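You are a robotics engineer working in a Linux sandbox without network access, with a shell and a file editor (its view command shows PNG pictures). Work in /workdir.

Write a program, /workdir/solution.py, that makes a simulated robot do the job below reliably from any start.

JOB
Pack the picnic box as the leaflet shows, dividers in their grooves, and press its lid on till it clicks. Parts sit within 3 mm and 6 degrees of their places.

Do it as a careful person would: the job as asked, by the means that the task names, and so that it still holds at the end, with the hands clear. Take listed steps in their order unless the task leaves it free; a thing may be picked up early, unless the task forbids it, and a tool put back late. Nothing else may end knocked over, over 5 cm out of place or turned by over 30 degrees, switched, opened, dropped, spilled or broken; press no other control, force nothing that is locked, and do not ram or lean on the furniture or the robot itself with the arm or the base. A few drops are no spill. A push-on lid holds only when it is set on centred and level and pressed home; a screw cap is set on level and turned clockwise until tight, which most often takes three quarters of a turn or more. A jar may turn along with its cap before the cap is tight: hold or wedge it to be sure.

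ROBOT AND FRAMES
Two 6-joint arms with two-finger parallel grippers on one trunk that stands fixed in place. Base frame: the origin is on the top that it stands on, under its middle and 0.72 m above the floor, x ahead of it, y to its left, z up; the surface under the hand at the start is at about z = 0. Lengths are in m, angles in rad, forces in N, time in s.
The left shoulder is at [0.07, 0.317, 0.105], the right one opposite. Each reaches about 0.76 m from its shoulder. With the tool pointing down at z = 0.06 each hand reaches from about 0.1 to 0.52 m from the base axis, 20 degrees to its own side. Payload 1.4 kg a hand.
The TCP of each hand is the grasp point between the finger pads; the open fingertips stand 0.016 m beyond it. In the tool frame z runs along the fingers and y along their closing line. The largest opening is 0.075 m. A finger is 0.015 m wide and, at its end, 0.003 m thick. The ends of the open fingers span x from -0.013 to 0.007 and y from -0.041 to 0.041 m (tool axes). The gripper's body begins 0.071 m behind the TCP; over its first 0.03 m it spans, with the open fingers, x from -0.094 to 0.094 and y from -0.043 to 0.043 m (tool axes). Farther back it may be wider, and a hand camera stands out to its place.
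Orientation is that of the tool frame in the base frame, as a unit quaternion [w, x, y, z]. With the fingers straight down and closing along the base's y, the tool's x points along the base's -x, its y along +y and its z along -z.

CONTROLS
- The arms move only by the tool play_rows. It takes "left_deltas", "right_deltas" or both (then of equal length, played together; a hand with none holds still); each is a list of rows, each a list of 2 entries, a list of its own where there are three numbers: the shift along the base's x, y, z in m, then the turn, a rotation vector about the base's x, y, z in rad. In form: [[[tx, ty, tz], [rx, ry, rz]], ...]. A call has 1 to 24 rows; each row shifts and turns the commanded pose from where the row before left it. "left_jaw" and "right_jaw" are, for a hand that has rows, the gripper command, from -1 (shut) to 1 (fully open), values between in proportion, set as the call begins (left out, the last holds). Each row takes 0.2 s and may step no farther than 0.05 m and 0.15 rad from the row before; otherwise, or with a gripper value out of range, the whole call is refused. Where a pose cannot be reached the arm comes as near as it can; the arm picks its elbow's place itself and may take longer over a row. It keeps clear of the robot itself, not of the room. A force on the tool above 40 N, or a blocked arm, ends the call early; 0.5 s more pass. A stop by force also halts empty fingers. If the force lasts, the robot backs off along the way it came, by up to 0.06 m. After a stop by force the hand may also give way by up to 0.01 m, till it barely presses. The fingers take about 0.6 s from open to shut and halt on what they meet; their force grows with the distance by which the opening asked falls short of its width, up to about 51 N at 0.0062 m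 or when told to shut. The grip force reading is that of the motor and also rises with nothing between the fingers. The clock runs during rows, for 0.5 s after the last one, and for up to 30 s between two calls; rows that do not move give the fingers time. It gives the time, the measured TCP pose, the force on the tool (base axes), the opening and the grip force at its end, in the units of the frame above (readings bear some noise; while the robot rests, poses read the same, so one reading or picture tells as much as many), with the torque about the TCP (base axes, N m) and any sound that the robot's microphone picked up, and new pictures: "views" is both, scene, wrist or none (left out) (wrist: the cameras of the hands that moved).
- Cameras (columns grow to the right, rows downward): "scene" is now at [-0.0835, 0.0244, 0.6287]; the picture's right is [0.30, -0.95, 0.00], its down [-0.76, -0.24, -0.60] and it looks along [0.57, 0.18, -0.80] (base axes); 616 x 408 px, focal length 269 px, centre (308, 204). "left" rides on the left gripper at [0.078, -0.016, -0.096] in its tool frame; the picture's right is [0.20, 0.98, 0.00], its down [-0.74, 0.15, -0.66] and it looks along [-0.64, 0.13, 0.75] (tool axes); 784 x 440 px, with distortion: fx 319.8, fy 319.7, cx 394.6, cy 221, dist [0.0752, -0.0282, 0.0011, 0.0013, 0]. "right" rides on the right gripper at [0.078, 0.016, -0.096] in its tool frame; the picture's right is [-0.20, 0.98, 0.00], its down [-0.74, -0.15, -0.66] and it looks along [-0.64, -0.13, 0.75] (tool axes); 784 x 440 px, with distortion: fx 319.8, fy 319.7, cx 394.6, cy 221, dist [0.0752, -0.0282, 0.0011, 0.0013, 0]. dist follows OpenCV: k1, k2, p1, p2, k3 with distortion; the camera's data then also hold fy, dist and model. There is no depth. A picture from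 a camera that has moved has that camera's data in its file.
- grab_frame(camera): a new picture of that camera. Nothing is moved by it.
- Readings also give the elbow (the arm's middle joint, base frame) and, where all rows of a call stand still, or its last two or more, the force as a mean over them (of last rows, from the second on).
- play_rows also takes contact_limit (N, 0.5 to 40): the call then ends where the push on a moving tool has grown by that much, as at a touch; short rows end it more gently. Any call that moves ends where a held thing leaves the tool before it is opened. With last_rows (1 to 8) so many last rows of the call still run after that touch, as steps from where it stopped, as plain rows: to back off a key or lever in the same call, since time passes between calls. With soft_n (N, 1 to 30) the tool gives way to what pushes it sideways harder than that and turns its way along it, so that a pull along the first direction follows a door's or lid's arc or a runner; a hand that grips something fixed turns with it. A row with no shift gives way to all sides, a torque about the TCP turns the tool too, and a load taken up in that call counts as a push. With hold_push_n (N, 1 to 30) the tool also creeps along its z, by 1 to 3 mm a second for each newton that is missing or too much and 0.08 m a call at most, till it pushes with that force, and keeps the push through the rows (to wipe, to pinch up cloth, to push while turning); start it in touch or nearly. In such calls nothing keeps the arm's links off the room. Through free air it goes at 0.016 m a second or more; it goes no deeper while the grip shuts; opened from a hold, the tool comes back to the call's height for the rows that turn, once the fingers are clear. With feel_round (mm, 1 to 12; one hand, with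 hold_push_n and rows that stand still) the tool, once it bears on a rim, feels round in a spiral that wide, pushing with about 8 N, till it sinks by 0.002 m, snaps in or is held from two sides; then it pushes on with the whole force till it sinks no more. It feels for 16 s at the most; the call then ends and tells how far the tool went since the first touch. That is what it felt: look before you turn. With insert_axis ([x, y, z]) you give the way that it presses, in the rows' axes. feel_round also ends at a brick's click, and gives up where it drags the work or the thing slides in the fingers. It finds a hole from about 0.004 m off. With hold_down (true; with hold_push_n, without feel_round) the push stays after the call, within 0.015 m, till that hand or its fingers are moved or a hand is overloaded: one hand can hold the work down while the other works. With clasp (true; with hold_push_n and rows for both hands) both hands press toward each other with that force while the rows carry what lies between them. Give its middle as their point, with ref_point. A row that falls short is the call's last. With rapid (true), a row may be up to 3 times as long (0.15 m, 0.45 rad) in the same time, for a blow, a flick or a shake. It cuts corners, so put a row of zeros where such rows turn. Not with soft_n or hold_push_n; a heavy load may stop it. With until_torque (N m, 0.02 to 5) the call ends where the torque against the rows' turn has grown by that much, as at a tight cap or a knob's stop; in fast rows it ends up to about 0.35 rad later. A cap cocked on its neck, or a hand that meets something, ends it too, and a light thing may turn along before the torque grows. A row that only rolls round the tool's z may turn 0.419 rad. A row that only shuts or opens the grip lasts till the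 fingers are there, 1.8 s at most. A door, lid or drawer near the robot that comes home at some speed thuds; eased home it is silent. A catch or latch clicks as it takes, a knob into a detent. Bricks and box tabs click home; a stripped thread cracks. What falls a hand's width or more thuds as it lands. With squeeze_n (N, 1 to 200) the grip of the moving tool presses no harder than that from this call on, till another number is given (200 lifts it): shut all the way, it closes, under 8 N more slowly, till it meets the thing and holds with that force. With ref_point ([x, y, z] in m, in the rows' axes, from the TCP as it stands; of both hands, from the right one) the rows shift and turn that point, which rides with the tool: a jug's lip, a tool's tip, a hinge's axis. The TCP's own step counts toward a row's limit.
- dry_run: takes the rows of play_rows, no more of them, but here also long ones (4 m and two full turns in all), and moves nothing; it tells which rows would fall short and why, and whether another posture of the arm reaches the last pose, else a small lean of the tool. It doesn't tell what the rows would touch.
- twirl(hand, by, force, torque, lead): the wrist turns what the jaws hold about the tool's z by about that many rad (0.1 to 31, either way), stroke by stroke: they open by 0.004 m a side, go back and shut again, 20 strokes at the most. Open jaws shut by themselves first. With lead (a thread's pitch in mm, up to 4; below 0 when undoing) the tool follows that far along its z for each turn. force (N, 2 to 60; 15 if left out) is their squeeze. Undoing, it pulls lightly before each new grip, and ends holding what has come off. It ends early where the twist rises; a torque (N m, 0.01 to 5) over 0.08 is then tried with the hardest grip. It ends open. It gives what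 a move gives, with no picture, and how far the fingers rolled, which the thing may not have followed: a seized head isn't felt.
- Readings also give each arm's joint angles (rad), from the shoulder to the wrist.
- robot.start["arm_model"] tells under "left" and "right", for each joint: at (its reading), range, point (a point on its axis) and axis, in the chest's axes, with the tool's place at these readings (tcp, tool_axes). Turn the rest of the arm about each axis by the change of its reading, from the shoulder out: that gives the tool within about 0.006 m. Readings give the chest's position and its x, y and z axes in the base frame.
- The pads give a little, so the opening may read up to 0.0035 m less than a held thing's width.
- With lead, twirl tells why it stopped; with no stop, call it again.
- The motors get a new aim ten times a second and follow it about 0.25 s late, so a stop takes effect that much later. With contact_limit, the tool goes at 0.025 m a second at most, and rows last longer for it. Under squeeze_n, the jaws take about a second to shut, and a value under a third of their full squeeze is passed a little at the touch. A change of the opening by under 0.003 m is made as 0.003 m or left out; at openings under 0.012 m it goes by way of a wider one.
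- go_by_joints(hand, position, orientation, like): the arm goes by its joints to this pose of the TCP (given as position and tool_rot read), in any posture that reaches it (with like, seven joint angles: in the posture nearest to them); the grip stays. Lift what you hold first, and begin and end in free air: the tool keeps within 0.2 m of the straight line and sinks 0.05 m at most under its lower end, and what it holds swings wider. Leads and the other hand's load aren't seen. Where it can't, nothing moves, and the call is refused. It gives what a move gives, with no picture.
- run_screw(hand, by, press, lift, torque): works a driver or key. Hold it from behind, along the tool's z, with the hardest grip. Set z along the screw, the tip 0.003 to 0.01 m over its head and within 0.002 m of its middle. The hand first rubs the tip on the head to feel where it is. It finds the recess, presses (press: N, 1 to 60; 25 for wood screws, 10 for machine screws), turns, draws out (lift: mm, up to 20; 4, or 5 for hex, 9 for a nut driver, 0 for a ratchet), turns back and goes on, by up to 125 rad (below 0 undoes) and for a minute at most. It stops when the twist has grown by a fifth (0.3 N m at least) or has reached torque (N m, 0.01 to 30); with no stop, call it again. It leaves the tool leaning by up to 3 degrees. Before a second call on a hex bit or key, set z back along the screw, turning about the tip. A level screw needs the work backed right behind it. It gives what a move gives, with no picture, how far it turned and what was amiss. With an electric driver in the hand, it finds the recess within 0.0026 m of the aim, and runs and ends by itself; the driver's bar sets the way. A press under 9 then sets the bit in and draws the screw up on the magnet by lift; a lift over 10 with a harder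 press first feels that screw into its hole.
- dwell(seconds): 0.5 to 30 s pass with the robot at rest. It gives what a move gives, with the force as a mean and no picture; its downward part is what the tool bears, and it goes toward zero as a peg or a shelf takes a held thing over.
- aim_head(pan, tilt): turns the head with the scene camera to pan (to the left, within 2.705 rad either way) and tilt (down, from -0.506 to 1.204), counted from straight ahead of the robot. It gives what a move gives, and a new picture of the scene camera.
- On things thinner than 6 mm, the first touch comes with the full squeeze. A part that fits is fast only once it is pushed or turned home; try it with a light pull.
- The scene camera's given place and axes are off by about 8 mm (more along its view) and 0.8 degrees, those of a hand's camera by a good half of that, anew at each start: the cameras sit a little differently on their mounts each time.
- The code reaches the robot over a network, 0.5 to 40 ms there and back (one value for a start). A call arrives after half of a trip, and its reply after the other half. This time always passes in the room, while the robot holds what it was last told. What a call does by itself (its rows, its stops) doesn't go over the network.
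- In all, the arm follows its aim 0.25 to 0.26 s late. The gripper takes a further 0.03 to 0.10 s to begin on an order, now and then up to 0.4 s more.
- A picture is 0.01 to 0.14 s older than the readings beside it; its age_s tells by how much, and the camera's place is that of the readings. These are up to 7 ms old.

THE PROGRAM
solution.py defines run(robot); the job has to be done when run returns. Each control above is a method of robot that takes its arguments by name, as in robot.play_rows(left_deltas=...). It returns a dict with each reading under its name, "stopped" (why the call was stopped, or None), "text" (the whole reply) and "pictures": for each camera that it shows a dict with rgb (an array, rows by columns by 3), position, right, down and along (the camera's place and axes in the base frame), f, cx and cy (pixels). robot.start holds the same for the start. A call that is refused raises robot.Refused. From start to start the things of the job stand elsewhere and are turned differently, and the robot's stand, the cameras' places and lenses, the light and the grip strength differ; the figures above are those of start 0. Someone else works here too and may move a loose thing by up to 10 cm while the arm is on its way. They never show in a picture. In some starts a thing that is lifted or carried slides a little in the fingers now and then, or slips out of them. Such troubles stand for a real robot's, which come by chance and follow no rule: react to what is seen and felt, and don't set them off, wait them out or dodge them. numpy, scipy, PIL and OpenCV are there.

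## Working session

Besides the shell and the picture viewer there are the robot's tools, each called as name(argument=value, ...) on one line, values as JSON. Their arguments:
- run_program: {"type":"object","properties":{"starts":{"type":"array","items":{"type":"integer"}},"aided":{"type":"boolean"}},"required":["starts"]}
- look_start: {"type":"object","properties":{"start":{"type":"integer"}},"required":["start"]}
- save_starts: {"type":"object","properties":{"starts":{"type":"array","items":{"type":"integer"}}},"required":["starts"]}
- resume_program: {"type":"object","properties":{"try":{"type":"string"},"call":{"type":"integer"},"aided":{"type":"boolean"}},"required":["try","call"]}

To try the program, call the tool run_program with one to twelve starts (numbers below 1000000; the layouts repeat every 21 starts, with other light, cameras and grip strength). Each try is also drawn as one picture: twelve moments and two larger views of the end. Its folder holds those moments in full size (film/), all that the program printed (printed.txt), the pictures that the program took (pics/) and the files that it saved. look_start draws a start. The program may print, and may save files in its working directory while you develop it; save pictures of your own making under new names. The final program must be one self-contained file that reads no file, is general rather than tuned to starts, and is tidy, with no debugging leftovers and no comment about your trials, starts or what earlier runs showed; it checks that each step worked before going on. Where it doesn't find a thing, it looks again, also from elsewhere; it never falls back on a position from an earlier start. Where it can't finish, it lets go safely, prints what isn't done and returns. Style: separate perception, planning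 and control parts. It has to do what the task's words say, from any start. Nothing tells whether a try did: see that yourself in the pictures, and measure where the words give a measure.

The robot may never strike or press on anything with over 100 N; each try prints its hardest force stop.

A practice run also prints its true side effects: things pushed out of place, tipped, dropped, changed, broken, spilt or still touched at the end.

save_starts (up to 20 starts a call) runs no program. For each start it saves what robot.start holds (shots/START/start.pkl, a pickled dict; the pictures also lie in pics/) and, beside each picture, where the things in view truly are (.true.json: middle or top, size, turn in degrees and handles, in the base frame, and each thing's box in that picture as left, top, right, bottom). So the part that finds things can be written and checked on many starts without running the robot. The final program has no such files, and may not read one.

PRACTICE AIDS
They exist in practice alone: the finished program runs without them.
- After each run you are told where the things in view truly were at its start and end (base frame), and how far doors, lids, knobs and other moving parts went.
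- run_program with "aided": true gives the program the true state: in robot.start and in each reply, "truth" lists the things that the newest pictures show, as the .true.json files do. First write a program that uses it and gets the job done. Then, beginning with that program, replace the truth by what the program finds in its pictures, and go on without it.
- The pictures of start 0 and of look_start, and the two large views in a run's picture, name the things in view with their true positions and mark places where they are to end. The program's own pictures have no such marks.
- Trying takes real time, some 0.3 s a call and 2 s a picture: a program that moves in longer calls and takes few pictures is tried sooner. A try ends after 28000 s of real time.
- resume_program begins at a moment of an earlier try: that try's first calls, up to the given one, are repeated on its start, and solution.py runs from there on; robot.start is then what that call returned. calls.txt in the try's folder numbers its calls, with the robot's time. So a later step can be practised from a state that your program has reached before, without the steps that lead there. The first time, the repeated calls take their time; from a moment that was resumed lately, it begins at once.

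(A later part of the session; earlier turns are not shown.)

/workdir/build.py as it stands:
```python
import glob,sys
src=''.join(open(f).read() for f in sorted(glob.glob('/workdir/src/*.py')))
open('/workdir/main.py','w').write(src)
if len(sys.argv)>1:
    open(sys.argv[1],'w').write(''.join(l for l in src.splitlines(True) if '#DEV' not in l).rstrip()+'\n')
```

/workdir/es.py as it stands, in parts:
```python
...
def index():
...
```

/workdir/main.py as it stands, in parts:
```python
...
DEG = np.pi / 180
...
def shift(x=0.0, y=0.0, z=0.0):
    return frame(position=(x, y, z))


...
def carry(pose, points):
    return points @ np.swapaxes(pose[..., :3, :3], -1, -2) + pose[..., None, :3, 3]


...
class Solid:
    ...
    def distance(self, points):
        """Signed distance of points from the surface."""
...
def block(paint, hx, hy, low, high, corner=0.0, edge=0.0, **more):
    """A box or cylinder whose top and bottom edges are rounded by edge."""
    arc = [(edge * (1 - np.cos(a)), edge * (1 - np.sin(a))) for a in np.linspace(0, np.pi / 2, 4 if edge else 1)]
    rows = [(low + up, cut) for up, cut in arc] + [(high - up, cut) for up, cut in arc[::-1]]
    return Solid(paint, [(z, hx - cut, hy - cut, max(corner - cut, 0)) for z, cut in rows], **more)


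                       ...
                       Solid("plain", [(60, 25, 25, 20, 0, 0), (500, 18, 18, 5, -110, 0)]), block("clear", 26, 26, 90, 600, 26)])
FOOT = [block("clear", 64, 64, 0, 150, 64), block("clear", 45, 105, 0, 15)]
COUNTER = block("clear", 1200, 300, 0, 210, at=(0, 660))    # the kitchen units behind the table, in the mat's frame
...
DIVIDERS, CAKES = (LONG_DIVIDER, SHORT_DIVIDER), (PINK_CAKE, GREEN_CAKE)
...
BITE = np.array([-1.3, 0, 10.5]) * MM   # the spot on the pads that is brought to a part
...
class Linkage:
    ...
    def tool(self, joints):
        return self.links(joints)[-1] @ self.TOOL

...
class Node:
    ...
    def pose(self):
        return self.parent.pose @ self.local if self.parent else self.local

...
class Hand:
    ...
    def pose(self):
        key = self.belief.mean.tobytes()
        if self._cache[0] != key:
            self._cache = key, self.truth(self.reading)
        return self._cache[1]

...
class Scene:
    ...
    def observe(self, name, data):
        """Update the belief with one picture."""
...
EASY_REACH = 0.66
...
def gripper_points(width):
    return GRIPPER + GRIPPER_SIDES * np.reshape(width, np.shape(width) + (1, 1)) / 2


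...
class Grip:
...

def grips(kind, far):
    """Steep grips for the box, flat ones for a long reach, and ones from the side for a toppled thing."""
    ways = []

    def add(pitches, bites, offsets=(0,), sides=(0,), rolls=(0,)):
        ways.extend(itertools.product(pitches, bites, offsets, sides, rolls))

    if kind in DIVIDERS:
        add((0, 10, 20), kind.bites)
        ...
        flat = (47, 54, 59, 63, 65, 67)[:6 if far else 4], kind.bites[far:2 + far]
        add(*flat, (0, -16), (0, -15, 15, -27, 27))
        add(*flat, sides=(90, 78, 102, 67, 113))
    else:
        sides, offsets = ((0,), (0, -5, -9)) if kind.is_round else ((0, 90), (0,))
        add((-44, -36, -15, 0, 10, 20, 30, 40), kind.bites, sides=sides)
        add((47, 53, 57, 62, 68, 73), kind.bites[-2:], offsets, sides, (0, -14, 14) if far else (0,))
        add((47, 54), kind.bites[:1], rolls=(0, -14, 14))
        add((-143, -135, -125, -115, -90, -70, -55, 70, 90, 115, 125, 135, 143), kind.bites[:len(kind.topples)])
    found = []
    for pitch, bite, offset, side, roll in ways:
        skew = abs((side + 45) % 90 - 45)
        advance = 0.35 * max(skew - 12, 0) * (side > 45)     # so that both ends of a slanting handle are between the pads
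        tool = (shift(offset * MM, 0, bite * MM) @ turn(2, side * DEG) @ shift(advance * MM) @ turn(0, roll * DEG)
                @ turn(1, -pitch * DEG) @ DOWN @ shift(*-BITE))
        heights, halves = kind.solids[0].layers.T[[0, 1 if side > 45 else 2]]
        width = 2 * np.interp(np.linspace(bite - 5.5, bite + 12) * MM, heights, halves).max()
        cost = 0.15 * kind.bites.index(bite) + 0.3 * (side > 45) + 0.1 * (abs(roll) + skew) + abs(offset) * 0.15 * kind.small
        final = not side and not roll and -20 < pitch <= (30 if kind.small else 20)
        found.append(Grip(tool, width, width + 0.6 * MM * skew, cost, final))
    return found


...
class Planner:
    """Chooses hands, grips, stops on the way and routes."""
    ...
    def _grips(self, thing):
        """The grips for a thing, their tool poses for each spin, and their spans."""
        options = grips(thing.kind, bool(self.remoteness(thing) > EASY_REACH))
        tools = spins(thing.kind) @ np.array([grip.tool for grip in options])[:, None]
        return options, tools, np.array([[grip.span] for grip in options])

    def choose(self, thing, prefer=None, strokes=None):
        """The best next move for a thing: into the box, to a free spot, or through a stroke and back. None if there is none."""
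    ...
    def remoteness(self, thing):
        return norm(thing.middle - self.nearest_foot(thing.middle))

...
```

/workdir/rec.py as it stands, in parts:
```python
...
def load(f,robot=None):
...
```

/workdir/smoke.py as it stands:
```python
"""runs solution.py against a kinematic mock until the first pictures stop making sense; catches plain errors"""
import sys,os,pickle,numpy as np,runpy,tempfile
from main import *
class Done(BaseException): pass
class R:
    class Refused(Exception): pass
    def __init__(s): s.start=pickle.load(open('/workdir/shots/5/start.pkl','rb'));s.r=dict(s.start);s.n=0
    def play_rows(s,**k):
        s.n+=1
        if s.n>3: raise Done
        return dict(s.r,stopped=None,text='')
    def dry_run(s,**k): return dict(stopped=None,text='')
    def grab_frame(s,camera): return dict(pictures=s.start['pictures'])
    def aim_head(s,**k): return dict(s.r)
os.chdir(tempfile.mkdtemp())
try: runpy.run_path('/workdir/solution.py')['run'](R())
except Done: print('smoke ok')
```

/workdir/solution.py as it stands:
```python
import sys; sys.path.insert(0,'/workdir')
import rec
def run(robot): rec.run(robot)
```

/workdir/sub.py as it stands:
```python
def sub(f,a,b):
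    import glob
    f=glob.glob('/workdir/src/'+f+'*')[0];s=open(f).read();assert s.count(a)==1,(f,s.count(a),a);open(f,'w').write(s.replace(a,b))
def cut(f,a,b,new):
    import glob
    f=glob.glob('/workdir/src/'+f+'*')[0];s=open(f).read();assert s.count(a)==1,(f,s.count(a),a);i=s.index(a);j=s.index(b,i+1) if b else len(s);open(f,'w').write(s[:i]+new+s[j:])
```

```bash
cd /workdir && cat > e.py <<'EOF'
from sub import *
sub('b','block("clear", 45, 105, 0, 15)','block("clear", 45, 105, 0, 8)')
sub('e','def grips(kind, far):','def grips(kind, far, toppled):')
sub('e','''kind.bites[:len(kind.topples)])
''','''kind.bites[:len(kind.topples)])
        if toppled and kind in CAKES:
            add((-130, -125, -120, -115, -60, -55, 55, 60, 115, 120, 125, 130), kind.bites[0] + np.array([-6, 6]))
''')
sub('e','''        cost = 0.15 * kind.bites.index(bite) + 0.3''','''        cost = 0.15 * (*kind.bites, bite).index(bite) + 0.3''')
sub('e','bool(self.remoteness(thing) > EASY_REACH))','bool(self.remoteness(thing) > EASY_REACH), thing.toppled)')
EOF
python3 e.py; python3 build.py; cat > a.py <<'EOF'
import rec,glob,time
from main import *
np.set_printoptions(linewidth=200,suppress=True,precision=1)
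for run,n in (('042_start160',315),('042_start160',327),('042_start160',330),('040_start118',320)):
    sc,nm,data,truth=rec.load(f'runs/{run}/snap/{n:04d}l.pkl')
    sc.observe(nm,data)
    P=Planner(sc);t=[t for t in sc.parts if t.kind.name=='green cake'][0]
    for k in range(3):
        t0=time.time();m=P.choose(t)
        if m is None: print(n,None);break
        p=t.pose@m.tool;G=gripper_points(m.opening);pts=carry(p,G);h=m.hand
        print(n,h.name,m.cost,'bite',(m.tool@shift(*BITE))[:3,3]*1e3,'tilt %.0f'%(np.arccos(-p[2,2])/DEG),'col %.1f'%(FOOT[0].distance(pts-sc.hands['left'].linkage.base).min()*1e3),'spot',m.spot[:3,3]*1e3,m.spot[2,2],'%.1fs'%(time.time()-t0))
        P.barred.append((h,p))
EOF
python3 a.py; grep -n "def grips" -B2 src/e_plan.py
```

```text
315 left (np.float64(10.262522874980181), np.float64(0.002780615276177442)) bite [ 0.  0. 11.] tilt 33 col 2.8 spot [326.4 489.8  16.9] -0.12314345771132505 7.4s
315 right (np.float64(10.361270565386588), np.float64(0.0007698476293052786)) bite [ 0.  0. 17.] tilt 46 col 0.8 spot [122.2 112.6  22.9] -0.12314345771132505 12.0s
315 None
327 left (np.float64(9.908674321714413), np.float64(0.003446863652752513)) bite [ 0.  0. 11.] tilt 34 col 3.4 spot [326.4 489.8  16.6] -0.1071767037682965 5.6s
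327 left (np.float64(10.86274276272894), np.float64(0.0005461907378203519)) bite [ 0.  0. 11.] tilt 39 col 7.3 spot [330.1 496.8  16.6] -0.1071767037682965 4.8s
327 left (np.float64(11.543696019131893), np.float64(0.00027475924349626424)) bite [ 0.  0. 11.] tilt 37 col 6.1 spot [326.4 489.8  16.6] -0.1071767037682965 4.7s
330 left (np.float64(9.73023359153807), np.float64(0.0041649080336287475)) bite [ 0.  0. 11.] tilt 34 col 4.2 spot [326.7 489.8  16.6] -0.10614458423696749 4.9s
330 right (np.float64(9.810205778985193), np.float64(0.001860156001399979)) bite [ 0.  0. 17.] tilt 47 col 1.9 spot [167.8  80.7  22.6] -0.10614458423696749 9.6s
330 right (np.float64(15.285653485180363), np.float64(0.0007517722277792689)) bite [ 0.  0. 17.] tilt 49 col 1.1 spot [167.8  80.7  22.6] -0.10614458423696749 12.1s
320 left (np.float64(9.119106802458832), np.float64(0.003926349967602043)) bite [ 0.  0. 17.] tilt 37 col 10.5 spot [192.1 111.8  23.5] -0.14807796814201896 11.2s
320 right (np.float64(9.881703753297117), np.float64(0.003372928955822932)) bite [ 0.  0. 17.] tilt 45 col 3.4 spot [196.9  97.3  23.5] -0.14807796814201896 9.3s
320 left (np.float64(10.361718920662206), np.float64(0.0010506201248659582)) bite [ 0.  0. 11.] tilt 35 col 6.7 spot [192.1 111.8  23.5] -0.14807796814201896 9.4s
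66-
67-
68:def grips(kind, far, toppled):
```

```bash
cd /workdir && python3 build.py && timeout 300 python3 smoke.py | tail -1; python3 build.py solution.py && wc solution.py && grep -n "log(\|PRINT\|checkpoint\|DEV\|fits\|\.cost = \|truth\"\|open(" solution.py | head; python3 -m pyflakes solution.py 2>&1 | head; sed -n 1,45p solution.py; awk 'length>135' solution.py | wc -l
```

```text
smoke ok
  2438  16394 132780 solution.py
539:        light = np.log(colour.sum(-1) + 30)
566:    """Move a pose across the picture to where its outline fits best; gives (pose, contrast)."""
python3.13: No module named pyflakes
"""Pack the picnic box as its leaflet shows and press the lid on.

The file has five parts: geometry, the catalogue of parts, perception, planning and control.
Poses are 4 x 4 matrices, twists are (shift, turn), and lengths are in metres.
"""
import contextlib
import copy
import itertools
from collections import Counter
from dataclasses import dataclass

import cv2
import numpy as np
from scipy.spatial import ConvexHull
from scipy.spatial.transform import Rotation

MM = 1e-3
DEG = np.pi / 180


# ======================================================================================
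# Geometry
# ======================================================================================

def norm(v):
    return np.sqrt((v * v).sum(-1))


def frame(rotation=np.eye(3), position=(0, 0, 0)):
    pose = np.eye(4)
    pose[:3, :3], pose[:3, 3] = rotation, position
    return pose


def shift(x=0.0, y=0.0, z=0.0):
    return frame(position=(x, y, z))


def turn(axis, angle):
    """Turn about the axis 0, 1 or 2; an array of angles gives an array of poses."""
    i, j = (axis + 1) % 3, (axis + 2) % 3
    pose = np.tile(np.eye(4), np.shape(angle) + (1, 1))
    pose[..., i, i] = pose[..., j, j] = np.cos(angle)
    pose[..., j, i], pose[..., i, j] = np.sin(angle), -np.sin(angle)
    return pose
3
```

run_program(starts=[200,201,202,203,204,205,206,207,208,209,210,211])

```text
start 200: the program ran to its end; ended at 821 s after 604 calls; force stops 0; side effects: none; picture: runs/043_start200/film.png
truly, at the start (base frame, m): seaweed rice roll middle [0.648, 0.646, 0.021], turned -109.0 degrees; long divider middle [0.297, 0.021, 0.026], turned -135.0 degrees; short divider middle [0.269, 0.049, 0.026], turned -135.0 degrees; sauce bottle middle [0.239, 0.064, 0.026], turned 7.0 degrees; seaweed rice roll middle [0.549, 0.663, 0.015], turned -79.0 degrees; seaweed rice roll middle [0.554, 0.515, 0.021], turned -37.0 degrees; seaweed rice roll middle [0.412, 0.406, 0.021], turned -139.0 degrees; fluted cup middle [0.257, 0.483, 0.011], turned 107.0 degrees; rice cake middle [0.142, 0.237, 0.016], turned 121.0 degrees; fluted cup middle [0.222, 0.311, 0.015], turned -35.0 degrees; rice cake middle [0.103, 0.129, 0.022], turned -136.0 degrees; omelette slice middle [0.222, 0.148, 0.021], turned 73.0 degrees; omelette slice middle [0.18, 0.009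, 0.021], turned 158.0 degrees; snap lid middle [0.679, 0.45, 0.031], turned -123.0 degrees; flags drawer middle [0.437, -0.414, 0.042], slid to 0.0 (shut 0.0, open 0.22); cupcake middle [0.532, -0.409, 0.192]
truly, at the end (base frame, m): seaweed rice roll middle [0.379, 0.163, 0.025], turned -152.0 degrees; long divider middle [0.407, 0.225, 0.027], turned -135.0 degrees; short divider middle [0.365, 0.245, 0.027], turned 135.0 degrees; sauce bottle middle [0.32, 0.202, 0.03], turned 139.0 degrees; seaweed rice roll middle [0.412, 0.199, 0.025], turned 150.0 degrees; seaweed rice roll middle [0.439, 0.222, 0.025], turned -79.0 degrees; seaweed rice roll middle [0.468, 0.252, 0.025], turned 163.0 degrees; fluted cup middle [0.422, 0.303, 0.021], turned 64.0 degrees; rice cake middle [0.421, 0.302, 0.029], turned -26.0 degrees; fluted cup middle [0.386, 0.265, 0.021], turned -104.0 degrees; rice cake middle [0.384, 0.264, 0.029], turned 5.0 degrees; omelette slice middle [0.353, 0.233, 0.025], turned -135.0 degrees; omelette slice middle [0.338, 0.217, 0.025], turned -136.0 degrees; snap lid middle [0.394, 0.239, 0.051], turned -135.0 degrees; picnic box middle [0.394, 0.239, 0.019], turned -135.0 degrees; picnic lunch kit board middle [0.438, 0.297, 0.009], turned -135.0 degrees
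truly, parts that move: flags drawer slides from 0 (shut) to 220 (open) mm: 0 at the start, 0 to 0 on the way, 0 at the end
Setback with the bottle: stopped in row 10 (left hand): the held thing left the tool; the commanded pose is now the measured one
The bottle has slipped out of the fingers.
Setback with the roll: no grip reaches it
Setback with the roll: no grip reaches it
Setback with the roll: the roll is not where it was
Not done: roll

start 201: the program ran to its end; ended at 600 s after 453 calls; force stops 0; side effects: none; picture: runs/043_start201/film.png
truly, at the start (base frame, m): seaweed rice roll middle [0.644, 0.653, 0.021], turned -58.0 degrees; long divider middle [0.297, 0.021, 0.026], turned -135.0 degrees; short divider middle [0.269, 0.049, 0.026], turned -135.0 degrees; sauce bottle middle [0.354, 0.004, 0.026], turned 154.0 degrees; seaweed rice roll middle [0.501, 0.726, 0.015], turned 125.0 degrees; seaweed rice roll middle [0.499, 0.567, 0.021], turned 49.0 degrees; seaweed rice roll middle [0.448, 0.449, 0.021], turned -116.0 degrees; fluted cup middle [0.346, 0.565, 0.011], turned -143.0 degrees; rice cake middle [0.136, 0.204, 0.022], turned -133.0 degrees; fluted cup middle [0.235, 0.321, 0.015], turned -43.0 degrees; rice cake middle [0.256, 0.45, 0.016], turned -76.0 degrees; omelette slice middle [0.247, 0.156, 0.021], turned -135.0 degrees; omelette slice middle [0.23, 0.101, 0.021], turned 144.0 degrees; snap lid middle [0.712, 0.465, 0.031], turned 131.0 degrees; flags drawer middle [0.437, -0.414, 0.042], slid to 0.0 (shut 0.0, open 0.22); candles drawer middle [0.437, -0.414, -0.098], slid to 0.0 (shut 0.0, open 0.22)
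truly, at the end (base frame, m): seaweed rice roll middle [0.381, 0.165, 0.025], turned -126.0 degrees; long divider middle [0.407, 0.227, 0.027], turned -135.0 degrees; short divider middle [0.365, 0.246, 0.027], turned -44.0 degrees; sauce bottle middle [0.32, 0.201, 0.03], turned -114.0 degrees; seaweed rice roll middle [0.41, 0.194, 0.025], turned -105.0 degrees; seaweed rice roll middle [0.439, 0.224, 0.025], turned 48.0 degrees; seaweed rice roll middle [0.468, 0.254, 0.025], turned 176.0 degrees; fluted cup middle [0.421, 0.303, 0.021], turned -38.0 degrees; rice cake middle [0.422, 0.302, 0.029], turned 108.0 degrees; fluted cup middle [0.386, 0.267, 0.021], turned -114.0 degrees; rice cake middle [0.384, 0.268, 0.029], turned -152.0 degrees; omelette slice middle [0.353, 0.235, 0.025], turned 46.0 degrees; omelette slice middle [0.339, 0.219, 0.025], turned 46.0 degrees; snap lid middle [0.394, 0.24, 0.051], turned 45.0 degrees; picnic box middle [0.394, 0.24, 0.019], turned -135.0 degrees; picnic lunch kit board middle [0.438, 0.297, 0.009], turned -135.0 degrees
truly, parts that move: flags drawer slides from 0 (shut) to 220 (open) mm: 0 at the start, 0 to 0 on the way, 0 at the end; candles drawer slides from 0 (shut) to 220 (open) mm: 0 at the start, 0 to 0 on the way, 0 at the end
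The box is packed and its lid has clicked home.

start 202: the program ran to its end; ended at 912 s after 530 calls; force stops 0; side effects: none; picture: runs/043_start202/film.png
truly, at the start (base frame, m): seaweed rice roll middle [0.442, 0.68, 0.015], turned -31.0 degrees; long divider middle [0.297, 0.021, 0.026], turned -135.0 degrees; short divider middle [0.269, 0.049, 0.026], turned -135.0 degrees; sauce bottle middle [0.165, 0.014, 0.026], turned 89.0 degrees; seaweed rice roll middle [0.495, 0.637, 0.015], turned 53.0 degrees; seaweed rice roll middle [0.541, 0.534, 0.021], turned -135.0 degrees; seaweed rice roll middle [0.337, 0.477, 0.015], turned -111.0 degrees; fluted cup middle [0.447, 0.536, 0.015], turned 133.0 degrees; rice cake middle [0.252, 0.296, 0.022], turned 130.0 degrees; fluted cup middle [0.225, 0.436, 0.011], turned 5.0 degrees; rice cake middle [0.128, 0.247, 0.014], turned 43.0 degrees; omelette slice middle [0.114, 0.027, 0.018], turned 140.0 degrees; omelette slice middle [0.343, -0.033, 0.018], turned 180.0 degrees; snap lid middle [0.654, 0.463, 0.031], turned -135.0 degrees; flags drawer middle [0.437, -0.414, 0.042], slid to 0.0 (shut 0.0, open 0.22); cupcake middle [0.532, -0.409, 0.192]
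truly, at the end (base frame, m): seaweed rice roll middle [0.376, 0.16, 0.025], turned -114.0 degrees; long divider middle [0.404, 0.222, 0.027], turned -135.0 degrees; short divider middle [0.362, 0.242, 0.027], turned 135.0 degrees; sauce bottle middle [0.315, 0.197, 0.03], turned 180.0 degrees; seaweed rice roll middle [0.407, 0.19, 0.025], turned 3.0 degrees; seaweed rice roll middle [0.435, 0.221, 0.025], turned 165.0 degrees; seaweed rice roll middle [0.466, 0.249, 0.025], turned -173.0 degrees; fluted cup middle [0.419, 0.298, 0.021], turned 83.0 degrees; rice cake middle [0.419, 0.299, 0.029], turned 33.0 degrees; fluted cup middle [0.382, 0.262, 0.021], turned -6.0 degrees; rice cake middle [0.382, 0.263, 0.029], turned -167.0 degrees; omelette slice middle [0.351, 0.231, 0.025], turned 44.0 degrees; omelette slice middle [0.335, 0.216, 0.025], turned -135.0 degrees; snap lid middle [0.391, 0.235, 0.051], turned -135.0 degrees; picnic box middle [0.391, 0.235, 0.019], turned -135.0 degrees; picnic lunch kit board middle [0.438, 0.297, 0.009], turned -135.0 degrees
truly, parts that move: flags drawer slides from 0 (shut) to 220 (open) mm: 0 at the start, 0 to 0 on the way, 0 at the end
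Setback with the roll: the roll is not where it was
Setback with the green cake: no grip reaches it
Setback with the green cake: the green cake is not where it was
Setback with the green cake: no grip reaches it
Setback with the green cake: no grip reaches it
The box is packed and its lid has clicked home.

start 203: the program ran to its end; ended at 644 s after 466 calls; force stops 0; side effects: none; picture: runs/043_start203/film.png
truly, at the start (base frame, m): long divider middle [0.297, 0.021, 0.026], turned -135.0 degrees; short divider middle [0.269, 0.049, 0.026], turned -135.0 degrees; sauce bottle middle [0.163, 0.071, 0.026], turned -135.0 degrees; seaweed rice roll middle [0.639, 0.64, 0.021], turned -82.0 degrees; seaweed rice roll middle [0.541, 0.534, 0.021], turned -135.0 degrees; seaweed rice roll middle [0.395, 0.447, 0.021], turned -108.0 degrees; fluted cup middle [0.324, 0.386, 0.017], turned 139.0 degrees; rice cake middle [0.188, 0.286, 0.016], turned -16.0 degrees; fluted cup middle [0.261, 0.346, 0.015], turned -66.0 degrees; rice cake middle [0.105, 0.151, 0.022], turned -165.0 degrees; omelette slice middle [0.162, -0.001, 0.019], turned 73.0 degrees; omelette slice middle [0.238, 0.116, 0.021], turned 90.0 degrees; snap lid middle [0.654, 0.463, 0.031], turned -135.0 degrees; flags drawer middle [0.437, -0.414, 0.042], slid to 0.0 (shut 0.0, open 0.22); candles drawer middle [0.437, -0.414, -0.098], slid to 0.0 (shut 0.0, open 0.22); picnic lunch kit board middle [0.438, 0.297, 0.009], turned -135.0 degrees
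truly, at the end (base frame, m): seaweed rice roll middle [0.381, 0.163, 0.025], turned 53.0 degrees; long divider middle [0.407, 0.225, 0.027], turned -135.0 degrees; short divider middle [0.364, 0.245, 0.027], turned 135.0 degrees; sauce bottle middle [0.319, 0.2, 0.03], turned -6.0 degrees; seaweed rice roll middle [0.41, 0.193, 0.025], turned -34.0 degrees; seaweed rice roll middle [0.438, 0.223, 0.025], turned 169.0 degrees; seaweed rice roll middle [0.469, 0.252, 0.025], turned -169.0 degrees; fluted cup middle [0.422, 0.301, 0.021], turned 150.0 degrees; rice cake middle [0.421, 0.302, 0.029], turned -169.0 degrees; fluted cup middle [0.386, 0.265, 0.021], turned -144.0 degrees; rice cake middle [0.386, 0.266, 0.029], turned 46.0 degrees; omelette slice middle [0.338, 0.217, 0.025], turned -136.0 degrees; omelette slice middle [0.352, 0.233, 0.025], turned 45.0 degrees; snap lid middle [0.393, 0.238, 0.051], turned -135.0 degrees; picnic box middle [0.393, 0.238, 0.019], turned -135.0 degrees; picnic lunch kit board middle [0.438, 0.297, 0.009], turned -135.0 degrees
truly, parts that move: flags drawer slides from 0 (shut) to 220 (open) mm: 0 at the start, 0 to 0 on the way, 0 at the end; candles drawer slides from 0 (shut) to 220 (open) mm: 0 at the start, 0 to 0 on the way, 0 at the end
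The box is packed and its lid has clicked home.

start 204: the program ran to its end; ended at 713 s after 515 calls; force stops 0; side effects: none; picture: runs/043_start204/film.png
truly, at the start (base frame, m): seaweed rice roll middle [0.662, 0.654, 0.019], turned 165.0 degrees; long divider middle [0.297, 0.021, 0.026], turned -135.0 degrees; short divider middle [0.269, 0.049, 0.026], turned -135.0 degrees; sauce bottle middle [0.198, 0.023, 0.026], turned -51.0 degrees; seaweed rice roll middle [0.524, 0.62, 0.015], turned 72.0 degrees; seaweed rice roll middle [0.541, 0.534, 0.021], turned -135.0 degrees; seaweed rice roll middle [0.405, 0.485, 0.02], turned -154.0 degrees; fluted cup middle [0.361, 0.43, 0.017], turned -67.0 degrees; rice cake middle [0.126, 0.091, 0.022], turned -48.0 degrees; fluted cup middle [0.097, 0.172, 0.017], turned 29.0 degrees; rice cake middle [0.143, 0.336, 0.016], turned 100.0 degrees; omelette slice middle [0.247, 0.156, 0.021], turned -135.0 degrees; omelette slice middle [0.227, 0.097, 0.021], turned 147.0 degrees; snap lid middle [0.654, 0.463, 0.031], turned -135.0 degrees; flags drawer middle [0.437, -0.414, 0.042], slid to 0.0 (shut 0.0, open 0.22); candles drawer middle [0.437, -0.414, -0.098], slid to 0.0 (shut 0.0, open 0.22)
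truly, at the end (base frame, m): seaweed rice roll middle [0.377, 0.161, 0.025], turned -97.0 degrees; long divider middle [0.406, 0.223, 0.027], turned 44.0 degrees; short divider middle [0.363, 0.243, 0.027], turned 134.0 degrees; sauce bottle middle [0.317, 0.198, 0.03], turned 36.0 degrees; seaweed rice roll middle [0.407, 0.191, 0.025], turned 24.0 degrees; seaweed rice roll middle [0.437, 0.219, 0.025], turned -176.0 degrees; seaweed rice roll middle [0.467, 0.25, 0.025], turned 48.0 degrees; fluted cup middle [0.421, 0.298, 0.021], turned -35.0 degrees; rice cake middle [0.42, 0.298, 0.029], turned 101.0 degrees; fluted cup middle [0.385, 0.263, 0.021], turned -166.0 degrees; rice cake middle [0.384, 0.263, 0.029], turned 139.0 degrees; omelette slice middle [0.353, 0.23, 0.025], turned -133.0 degrees; omelette slice middle [0.336, 0.215, 0.025], turned -135.0 degrees; snap lid middle [0.392, 0.236, 0.051], turned -136.0 degrees; picnic box middle [0.392, 0.236, 0.019], turned -136.0 degrees; picnic lunch kit board middle [0.438, 0.297, 0.009], turned -135.0 degrees
truly, parts that move: flags drawer slides from 0 (shut) to 220 (open) mm: 0 at the start, 0 to 0 on the way, 0 at the end; candles drawer slides from 0 (shut) to 220 (open) mm: 0 at the start, 0 to 0 on the way, 0 at the end
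Setback with the red cup: stopped in row 17 (left hand): the held thing left the tool; the commanded pose is now the measured one
The red cup has slipped out of the fingers.
The box is packed and its lid has clicked home.

start 205: the program ran to its end; ended at 809 s after 587 calls; force stops 0; side effects: none; picture: runs/043_start205/film.png
truly, at the start (base frame, m): seaweed rice roll middle [0.479, 0.656, 0.015], turned -109.0 degrees; long divider middle [0.297, 0.021, 0.026], turned -135.0 degrees; short divider middle [0.269, 0.049, 0.026], turned -135.0 degrees; sauce bottle middle [0.175, 0.038, 0.026], turned 83.0 degrees; seaweed rice roll middle [0.646, 0.651, 0.021], turned -86.0 degrees; seaweed rice roll middle [0.541, 0.534, 0.021], turned -135.0 degrees; seaweed rice roll middle [0.457, 0.458, 0.021], turned -137.0 degrees; fluted cup middle [0.262, 0.496, 0.011], turned 84.0 degrees; rice cake middle [0.136, 0.075, 0.022], turned -172.0 degrees; fluted cup middle [0.198, 0.337, 0.011], turned 29.0 degrees; rice cake middle [0.158, 0.191, 0.022], turned 119.0 degrees; omelette slice middle [0.357, -0.035, 0.01], turned -59.0 degrees; omelette slice middle [0.24, 0.082, 0.021], turned -28.0 degrees; snap lid middle [0.684, 0.477, 0.031], turned 135.0 degrees; flags drawer middle [0.437, -0.414, 0.042], slid to 0.0 (shut 0.0, open 0.22); candles drawer middle [0.437, -0.414, -0.098], slid to 0.0 (shut 0.0, open 0.22)
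truly, at the end (base frame, m): seaweed rice roll middle [0.409, 0.193, 0.025], turned 179.0 degrees; long divider middle [0.408, 0.226, 0.027], turned -135.0 degrees; short divider middle [0.365, 0.245, 0.027], turned 135.0 degrees; sauce bottle middle [0.321, 0.201, 0.03], turned -163.0 degrees; seaweed rice roll middle [0.38, 0.163, 0.025], turned 172.0 degrees; seaweed rice roll middle [0.439, 0.225, 0.025], turned 153.0 degrees; seaweed rice roll middle [0.47, 0.253, 0.025], turned 153.0 degrees; fluted cup middle [0.423, 0.303, 0.021], turned 64.0 degrees; rice cake middle [0.423, 0.302, 0.029], turned 153.0 degrees; fluted cup middle [0.386, 0.267, 0.021], turned 10.0 degrees; rice cake middle [0.385, 0.267, 0.029], turned 141.0 degrees; omelette slice middle [0.338, 0.219, 0.025], turned -135.0 degrees; omelette slice middle [0.353, 0.233, 0.025], turned 45.0 degrees; snap lid middle [0.394, 0.239, 0.051], turned 45.0 degrees; picnic box middle [0.394, 0.239, 0.019], turned -135.0 degrees; picnic lunch kit board middle [0.438, 0.297, 0.009], turned -135.0 degrees
truly, parts that move: flags drawer slides from 0 (shut) to 220 (open) mm: 0 at the start, 0 to 0 on the way, 0 at the end; candles drawer slides from 0 (shut) to 220 (open) mm: 0 at the start, 0 to 0 on the way, 0 at the end
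Setback with the red cup: the arm does not reach there
Setback with the omelette: stopped in row 5 (right hand): the arm was blocked; the commanded pose is now the measured one
Setback with the omelette: it is not seen in the fingers
The omelette has slipped out of the fingers.
Setback with the omelette: no grip reaches it
Setback with the omelette: the omelette is not where it was
The box is packed and its lid has clicked home.

start 206: the program ran to its end; ended at 626 s after 458 calls; force stops 0; side effects: none; picture: runs/043_start206/film.png
truly, at the start (base frame, m): seaweed rice roll middle [0.27, 0.362, 0.021], turned 54.0 degrees; long divider middle [0.445, -0.325, 0.026], turned -90.0 degrees; short divider middle [0.405, -0.325, 0.026], turned -90.0 degrees; sauce bottle middle [0.337, -0.366, 0.026], turned 145.0 degrees; seaweed rice roll middle [0.139, 0.209, 0.015], turned -65.0 degrees; seaweed rice roll middle [0.232, 0.15, 0.021], turned 53.0 degrees; fluted cup middle [0.109, 0.028, 0.011], turned 128.0 degrees; rice cake middle [0.161, -0.26, 0.016], turned -130.0 degrees; fluted cup middle [0.257, -0.263, 0.017], turned -84.0 degrees; rice cake middle [0.249, -0.382, 0.022], turned -164.0 degrees; omelette slice middle [0.315, -0.265, 0.021], turned -90.0 degrees; omelette slice middle [0.313, -0.458, 0.015], turned 91.0 degrees; snap lid middle [0.385, 0.24, 0.031], turned -90.0 degrees; picnic box middle [0.36, -0.102, 0.019], turned -90.0 degrees; picnic lunch kit board middle [0.35, -0.03, 0.009], turned -90.0 degrees; teal class t-shirt middle [0.303, 0.534, 0.032], its own corners (two of the hem, then the upper outer ends) [[0.224, 0.53, 0.001], [0.296, 0.538, 0.001], [0.352, 0.436, 0.001], [0.248, 0.611, 0.001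]], the middle of its top edge [0.387, 0.512, 0.005], 21% lying open
truly, at the end (base frame, m): seaweed rice roll middle [0.403, -0.129, 0.025], turned 96.0 degrees; long divider middle [0.378, -0.108, 0.027], turned 90.0 degrees; short divider middle [0.334, -0.123, 0.027], turned 180.0 degrees; sauce bottle middle [0.333, -0.187, 0.03], turned -106.0 degrees; seaweed rice roll middle [0.403, -0.172, 0.025], turned 29.0 degrees; seaweed rice roll middle [0.402, -0.045, 0.025], turned -174.0 degrees; seaweed rice roll middle [0.402, -0.087, 0.025], turned 51.0 degrees; fluted cup middle [0.335, -0.042, 0.021], turned 143.0 degrees; rice cake middle [0.335, -0.044, 0.029], turned -63.0 degrees; fluted cup middle [0.334, -0.094, 0.021], turned -9.0 degrees; rice cake middle [0.333, -0.096, 0.029], turned -2.0 degrees; omelette slice middle [0.333, -0.139, 0.025], turned -90.0 degrees; omelette slice middle [0.334, -0.163, 0.025], turned 90.0 degrees; snap lid middle [0.359, -0.107, 0.051], turned -90.0 degrees; teal class t-shirt middle [0.303, 0.534, 0.032], its own corners (two of the hem, then the upper outer ends) [[0.224, 0.53, 0.001], [0.296, 0.538, 0.001], [0.352, 0.436, 0.001], [0.248, 0.611, 0.001]], the middle of its top edge [0.387, 0.512, 0.005], 21% lying open; picnic box middle [0.359, -0.107, 0.019], turned -90.0 degrees
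The box is packed and its lid has clicked home.

start 207: the program ran to its end; ended at 382 s after 285 calls; force stops 0; side effects: none; picture: runs/043_start207/film.png
truly, at the start (base frame, m): seaweed rice roll middle [0.67, 0.65, 0.018], turned -149.0 degrees; long divider middle [0.297, 0.021, 0.026], turned -135.0 degrees; short divider middle [0.269, 0.049, 0.026], turned -135.0 degrees; sauce bottle middle [0.163, 0.071, 0.026], turned -135.0 degrees; seaweed rice roll middle [0.438, 0.725, 0.015], turned 77.0 degrees; seaweed rice roll middle [0.559, 0.53, 0.021], turned -16.0 degrees; seaweed rice roll middle [0.356, 0.593, 0.015], turned 151.0 degrees; fluted cup middle [0.389, 0.434, 0.017], turned -118.0 degrees; rice cake middle [0.129, 0.163, 0.022], turned 137.0 degrees; fluted cup middle [0.248, 0.378, 0.011], turned 148.0 degrees; rice cake middle [0.192, 0.443, 0.016], turned -87.0 degrees; omelette slice middle [0.108, 0.022, 0.015], turned 80.0 degrees; omelette slice middle [0.257, 0.104, 0.021], turned -3.0 degrees; snap lid middle [0.654, 0.463, 0.031], turned -135.0 degrees; flags drawer middle [0.437, -0.414, 0.042], slid to 0.0 (shut 0.0, open 0.22); candles drawer middle [0.437, -0.414, -0.098], slid to 0.0 (shut 0.0, open 0.22)
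truly, at the end (base frame, m): seaweed rice roll middle [0.409, 0.19, 0.025], turned 124.0 degrees; long divider middle [0.406, 0.223, 0.027], turned -136.0 degrees; short divider middle [0.364, 0.243, 0.027], turned 135.0 degrees; sauce bottle middle [0.163, 0.071, 0.026], turned -135.0 degrees; seaweed rice roll middle [0.438, 0.22, 0.025], turned -58.0 degrees; seaweed rice roll middle [0.469, 0.249, 0.025], turned 60.0 degrees; fluted cup middle [0.389, 0.434, 0.017], turned -118.0 degrees; rice cake middle [0.129, 0.163, 0.022], turned 137.0 degrees; fluted cup middle [0.248, 0.378, 0.011], turned 148.0 degrees; omelette slice middle [0.108, 0.022, 0.015], turned 80.0 degrees; omelette slice middle [0.257, 0.104, 0.021], turned -3.0 degrees; snap lid middle [0.569, 0.401, 0.031], turned -107.0 degrees; picnic box middle [0.393, 0.237, 0.019], turned -136.0 degrees; picnic lunch kit board middle [0.438, 0.297, 0.009], turned -135.0 degrees; cupcake middle [0.532, -0.409, 0.192]; flags drawer middle [0.437, -0.414, 0.042], slid to 0.0 (shut 0.0, open 0.22)
truly, parts that move: flags drawer slides from 0 (shut) to 220 (open) mm: 0 at the start, 0 to 0 on the way, 0 at the end; candles drawer slides from 0 (shut) to 220 (open) mm: 0 at the start, 0 to 0 on the way, 0 at the end
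Setback with the roll: it is not seen in the fingers
Setback with the lid: it is not seen in the fingers
Setback with the lid: the hand does not get where it should
Setback with the lid: the hand does not get where it should
Setback with the roll: no grip reaches it
Setback with the roll: no grip reaches it
Setback with the roll: no grip reaches it
Setback with the roll: no grip reaches it
Setback with the roll: no grip reaches it
Setback with the roll: no grip reaches it
Setback with the roll: no grip reaches it
Setback with the roll: no grip reaches it
Setback with the roll: no grip reaches it
Setback with the roll: no grip reaches it
Setback with the roll: no grip reaches it
Not done: roll, blue cup, red cup, pink cake, green cake, omelette, omelette, bottle, lid

start 208: the program ran to its end; ended at 734 s after 557 calls; force stops 0; side effects: none; picture: runs/043_start208/film.png
truly, at the start (base frame, m): seaweed rice roll middle [0.656, 0.658, 0.019], turned 125.0 degrees; long divider middle [0.297, 0.021, 0.026], turned -135.0 degrees; short divider middle [0.269, 0.049, 0.026], turned -135.0 degrees; sauce bottle middle [0.177, 0.042, 0.026], turned -38.0 degrees; seaweed rice roll middle [0.452, 0.65, 0.015], turned -83.0 degrees; seaweed rice roll middle [0.526, 0.544, 0.021], turned 51.0 degrees; seaweed rice roll middle [0.315, 0.432, 0.015], turned 137.0 degrees; fluted cup middle [0.236, 0.512, 0.011], turned 53.0 degrees; rice cake middle [0.242, 0.385, 0.016], turned -122.0 degrees; fluted cup middle [0.137, 0.248, 0.011], turned 60.0 degrees; rice cake middle [0.161, 0.346, 0.016], turned 174.0 degrees; omelette slice middle [0.338, -0.008, 0.021], turned 112.0 degrees; omelette slice middle [0.262, 0.132, 0.021], turned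 22.0 degrees; snap lid middle [0.741, 0.49, 0.03], turned 142.0 degrees; flags drawer middle [0.437, -0.414, 0.042], slid to 0.0 (shut 0.0, open 0.22); candles drawer middle [0.437, -0.414, -0.098], slid to 0.0 (shut 0.0, open 0.22)
truly, at the end (base frame, m): seaweed rice roll middle [0.378, 0.162, 0.025], turned 73.0 degrees; long divider middle [0.405, 0.223, 0.027], turned 45.0 degrees; short divider middle [0.363, 0.243, 0.027], turned 135.0 degrees; sauce bottle middle [0.318, 0.199, 0.03], turned 80.0 degrees; seaweed rice roll middle [0.438, 0.221, 0.025], turned -169.0 degrees; seaweed rice roll middle [0.408, 0.192, 0.025], turned -16.0 degrees; seaweed rice roll middle [0.468, 0.251, 0.025], turned 67.0 degrees; fluted cup middle [0.42, 0.3, 0.021], turned 5.0 degrees; rice cake middle [0.42, 0.3, 0.029], turned 110.0 degrees; fluted cup middle [0.385, 0.264, 0.021], turned 27.0 degrees; rice cake middle [0.384, 0.264, 0.029], turned -15.0 degrees; omelette slice middle [0.336, 0.218, 0.025], turned -135.0 degrees; omelette slice middle [0.353, 0.232, 0.025], turned 45.0 degrees; snap lid middle [0.392, 0.237, 0.051], turned -135.0 degrees; picnic box middle [0.392, 0.237, 0.019], turned -135.0 degrees; picnic lunch kit board middle [0.438, 0.297, 0.009], turned -135.0 degrees
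truly, parts that move: flags drawer slides from 0 (shut) to 220 (open) mm: 0 at the start, 0 to 0 on the way, 0 at the end; candles drawer slides from 0 (shut) to 220 (open) mm: 0 at the start, 0 to 0 on the way, 0 at the end
Setback with the roll: it is not seen in the fingers
The roll has slipped out of the fingers.
Setback with the lid: it is not seen in the fingers
Setback with the lid: it is not seen in the fingers
Setback with the lid: the lid is not where it was
The box is packed and its lid has clicked home.

start 209: the program ran to its end; ended at 696 s after 531 calls; force stops 0; side effects: none; picture: runs/043_start209/film.png
truly, at the start (base frame, m): seaweed rice roll middle [0.735, 0.595, 0.015], turned 48.0 degrees; long divider middle [0.297, 0.021, 0.026], turned -135.0 degrees; short divider middle [0.269, 0.049, 0.026], turned -135.0 degrees; sauce bottle middle [0.189, 0.032, 0.026], turned -52.0 degrees; seaweed rice roll middle [0.544, 0.55, 0.021], turned 136.0 degrees; seaweed rice roll middle [0.495, 0.583, 0.019], turned -26.0 degrees; seaweed rice roll middle [0.33, 0.548, 0.015], turned -58.0 degrees; fluted cup middle [0.36, 0.405, 0.017], turned 73.0 degrees; rice cake middle [0.132, 0.191, 0.022], turned -74.0 degrees; fluted cup middle [0.24, 0.415, 0.011], turned -109.0 degrees; rice cake middle [0.259, 0.192, 0.022], turned 34.0 degrees; omelette slice middle [0.116, 0.013, 0.015], turned -155.0 degrees; omelette slice middle [0.339, -0.041, 0.015], turned -25.0 degrees; snap lid middle [0.654, 0.463, 0.031], turned -135.0 degrees; flags drawer middle [0.437, -0.414, 0.042], slid to 0.0 (shut 0.0, open 0.22); candles drawer middle [0.437, -0.414, -0.098], slid to 0.0 (shut 0.0, open 0.22)
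truly, at the end (base frame, m): seaweed rice roll middle [0.41, 0.193, 0.025], turned -18.0 degrees; long divider middle [0.407, 0.226, 0.027], turned -135.0 degrees; short divider middle [0.365, 0.245, 0.027], turned 135.0 degrees; sauce bottle middle [0.319, 0.202, 0.03], turned 30.0 degrees; seaweed rice roll middle [0.439, 0.223, 0.025], turned 81.0 degrees; seaweed rice roll middle [0.469, 0.253, 0.025], turned -113.0 degrees; seaweed rice roll middle [0.38, 0.163, 0.025], turned 71.0 degrees; fluted cup middle [0.422, 0.302, 0.021], turned 79.0 degrees; rice cake middle [0.421, 0.3, 0.029], turned 139.0 degrees; fluted cup middle [0.385, 0.267, 0.021], turned -53.0 degrees; rice cake middle [0.385, 0.265, 0.029], turned 122.0 degrees; omelette slice middle [0.353, 0.233, 0.025], turned 45.0 degrees; omelette slice middle [0.338, 0.217, 0.025], turned 45.0 degrees; snap lid middle [0.394, 0.239, 0.051], turned -135.0 degrees; picnic box middle [0.394, 0.239, 0.019], turned -135.0 degrees; picnic lunch kit board middle [0.438, 0.297, 0.009], turned -135.0 degrees
truly, parts that move: flags drawer slides from 0 (shut) to 220 (open) mm: 0 at the start, 0 to 0 on the way, 0 at the end; candles drawer slides from 0 (shut) to 220 (open) mm: 0 at the start, 0 to 0 on the way, 0 at the end
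The box is packed and its lid has clicked home.

start 210: the program ran to its end; ended at 868 s after 599 calls; force stops 0; side effects: none; picture: runs/043_start210/film.png
truly, at the start (base frame, m): seaweed rice roll middle [0.581, 0.628, 0.021], turned -61.0 degrees; long divider middle [0.297, 0.021, 0.026], turned -135.0 degrees; short divider middle [0.269, 0.049, 0.026], turned -135.0 degrees; sauce bottle middle [0.186, 0.083, 0.026], turned 171.0 degrees; seaweed rice roll middle [0.475, 0.709, 0.015], turned 137.0 degrees; seaweed rice roll middle [0.559, 0.523, 0.021], turned -31.0 degrees; seaweed rice roll middle [0.259, 0.474, 0.015], turned 163.0 degrees; fluted cup middle [0.466, 0.401, 0.017], turned 26.0 degrees; rice cake middle [0.087, 0.117, 0.022], turned -107.0 degrees; fluted cup middle [0.293, 0.407, 0.011], turned -159.0 degrees; rice cake middle [0.226, 0.321, 0.016], turned -31.0 degrees; omelette slice middle [0.365, -0.004, 0.019], turned 5.0 degrees; omelette slice middle [0.155, -0.021, 0.01], turned -142.0 degrees; snap lid middle [0.728, 0.484, 0.031], turned -54.0 degrees; flags drawer middle [0.437, -0.414, 0.042], slid to 0.0 (shut 0.0, open 0.22); candles drawer middle [0.437, -0.414, -0.098], slid to 0.0 (shut 0.0, open 0.22)
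truly, at the end (base frame, m): seaweed rice roll middle [0.407, 0.19, 0.025], turned 177.0 degrees; long divider middle [0.404, 0.223, 0.027], turned -135.0 degrees; short divider middle [0.363, 0.243, 0.027], turned 135.0 degrees; sauce bottle middle [0.318, 0.198, 0.03], turned -88.0 degrees; seaweed rice roll middle [0.436, 0.221, 0.025], turned 57.0 degrees; seaweed rice roll middle [0.467, 0.251, 0.025], turned -90.0 degrees; seaweed rice roll middle [0.378, 0.161, 0.025], turned 131.0 degrees; fluted cup middle [0.42, 0.3, 0.021], turned -2.0 degrees; rice cake middle [0.42, 0.298, 0.029], turned 72.0 degrees; fluted cup middle [0.384, 0.264, 0.021], turned 143.0 degrees; rice cake middle [0.384, 0.264, 0.029], turned -2.0 degrees; omelette slice middle [0.335, 0.215, 0.025], turned 44.0 degrees; omelette slice middle [0.351, 0.231, 0.025], turned -135.0 degrees; snap lid middle [0.392, 0.236, 0.051], turned -135.0 degrees; picnic box middle [0.392, 0.236, 0.019], turned -135.0 degrees; picnic lunch kit board middle [0.438, 0.297, 0.009], turned -135.0 degrees
truly, parts that move: flags drawer slides from 0 (shut) to 220 (open) mm: 0 at the start, 0 to 0 on the way, 0 at the end; candles drawer slides from 0 (shut) to 220 (open) mm: 0 at the start, 0 to 0 on the way, 0 at the end
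Setback with the roll: no grip reaches it
The box is packed and its lid has clicked home.

start 211: the program ran to its end; ended at 645 s after 480 calls; force stops 0; side effects: none; picture: runs/043_start211/film.png
truly, at the start (base frame, m): seaweed rice roll middle [0.61, 0.596, 0.021], turned 89.0 degrees; long divider middle [0.297, 0.021, 0.026], turned -135.0 degrees; short divider middle [0.269, 0.049, 0.026], turned -135.0 degrees; sauce bottle middle [0.256, 0.08, 0.026], turned -147.0 degrees; seaweed rice roll middle [0.544, 0.695, 0.015], turned 108.0 degrees; seaweed rice roll middle [0.21, 0.397, 0.015], turned -78.0 degrees; seaweed rice roll middle [0.372, 0.492, 0.015], turned 126.0 degrees; fluted cup middle [0.402, 0.414, 0.017], turned -162.0 degrees; fluted cup middle [0.194, 0.203, 0.017], turned -78.0 degrees; rice cake middle [0.038, 0.128, 0.016], turned 38.0 degrees; omelette slice middle [0.179, 0.01, 0.021], turned -56.0 degrees; omelette slice middle [0.114, 0.019, 0.015], turned 149.0 degrees; snap lid middle [0.654, 0.463, 0.031], turned -135.0 degrees; flags drawer middle [0.437, -0.414, 0.042], slid to 0.0 (shut 0.0, open 0.22); candles drawer middle [0.437, -0.414, -0.098], slid to 0.0 (shut 0.0, open 0.22); picnic lunch kit board middle [0.438, 0.297, 0.009], turned -135.0 degrees
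truly, at the end (base frame, m): seaweed rice roll middle [0.38, 0.162, 0.025], turned -168.0 degrees; long divider middle [0.406, 0.223, 0.027], turned 45.0 degrees; short divider middle [0.363, 0.243, 0.027], turned -45.0 degrees; sauce bottle middle [0.319, 0.198, 0.03], turned -52.0 degrees; seaweed rice roll middle [0.408, 0.192, 0.025], turned -164.0 degrees; seaweed rice roll middle [0.468, 0.25, 0.025], turned 170.0 degrees; seaweed rice roll middle [0.439, 0.22, 0.025], turned -96.0 degrees; fluted cup middle [0.421, 0.3, 0.021], turned -133.0 degrees; rice cake middle [0.421, 0.3, 0.029], turned -133.0 degrees; fluted cup middle [0.384, 0.264, 0.021], turned -43.0 degrees; rice cake middle [0.385, 0.261, 0.029], turned -173.0 degrees; omelette slice middle [0.336, 0.215, 0.025], turned 45.0 degrees; omelette slice middle [0.352, 0.23, 0.025], turned -135.0 degrees; snap lid middle [0.393, 0.237, 0.051], turned -135.0 degrees; picnic box middle [0.393, 0.237, 0.019], turned -135.0 degrees; picnic lunch kit board middle [0.438, 0.297, 0.009], turned -135.0 degrees
truly, parts that move: flags drawer slides from 0 (shut) to 220 (open) mm: 0 at the start, 0 to 0 on the way, 0 at the end; candles drawer slides from 0 (shut) to 220 (open) mm: 0 at the start, 0 to 0 on the way, 0 at the end
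The box is packed and its lid has clicked home.
```

```bash
cd /workdir && cp solution.py sol_043.py && ls runs/043_start200 runs/043_start200/pics | head -20; cat fin.py; head -5 runs/043_start200/calls.txt | cut -c1-250; grep -l "truly" -r runs/043_start200 | head
```

```text
runs/043_start200:
calls.txt
film
film.png
pics
printed.txt
solution.py

runs/043_start200/pics:
000_left.json
000_left.png
000_right.json
000_right.png
000_scene.json
000_scene.png
004_left.json
004_left.png
008_left.json
008_left.png
013_left.json
"""fin.py run[.start] : last true misfits in the box (aided runs)"""
import sys,glob,numpy as np;from ld import *
import main as M
NM={'long divider':'LD','short divider':'SD','seaweed rice roll':'ro','fluted cup':'cu','rice cake':'ca','omelette slice':'om','sauce bottle':'bo'}
PL=[('LD',0,19),('SD',16,-24.5),*[('ro',u,43.8) for u in(-63,-21,21,63)],('cu',-64,-25),('cu',-13,-25),('ca',-64,-25),('ca',-13,-25),('om',32.5,-25),('om',53.9,-25),('bo',80,-25)]
def final(run,upto=99999):
    box=None;res={};y0=None
    for n,nm,kw,q in load(run):
        if n>upto: break
        T=q.get('truth') or []
        for t in T:
            if 'box' in t['name'] and 'centre' in t: box=t
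        if box is None: continue
        if y0 is None: y0=-135 if abs(box['centre'][1])>.1 and abs((box['yaw']%180)-45)<20 else -90
        a=np.radians(box['yaw']+180*round((y0-box['yaw'])/180));R=np.array([[np.cos(a),np.sin(a)],[-np.sin(a),np.cos(a)]])
        for t in T:
            if t['name'] in NM and 'centre' in t and any(b is box for b in T):
                p=R@(np.array(t['centre'][:2])-box['centre'][:2])*1e3
                if abs(p[0])<95 and abs(p[1])<69 and t['foot_top_z'][0]<.03:
                    i=min((i for i in range(13) if PL[i][0]==NM[t['name']]),key=lambda i:np.hypot(*(p-PL[i][1:])))
                    yaw=(t['yaw']-np.degrees(a)+45)%90-45 if PL[i][0] in('LD','SD','om') else 0
                    res[i]=(n,p-PL[i][1:],yaw,t['tilt'],t['foot_top_z'][0]*1e3)
    return res
if __name__=='__main__':
  n,_,s=sys.argv[1].partition('.')
  for d in sorted(glob.glob(f'/workdir/runs/{int(n):03d}_start{s or "*"}')):
    r=final(n+'.'+d.split('start')[-1],*map(int,sys.argv[2:]))
    print(d.split('start')[-1],' '.join('%s(%.1f %.1f%s%s%s)'%(PL[i][0],*r[i][1],' y%d'%r[i][2] if abs(r[i][2])>1 else '',' t%d'%r[i][3] if r[i][3] else '',' z%d'%r[i][4] if r[i][4]>10.5+4*(PL[i][0]=='ca') else '') for i in sorted(r)))
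1 4.0 s dry_run
2 7.3 s play_rows
3 7.3 s grab_frame
4 8.7 s dry_run
5 12.5 s play_rows
runs/043_start200/solution.py
```

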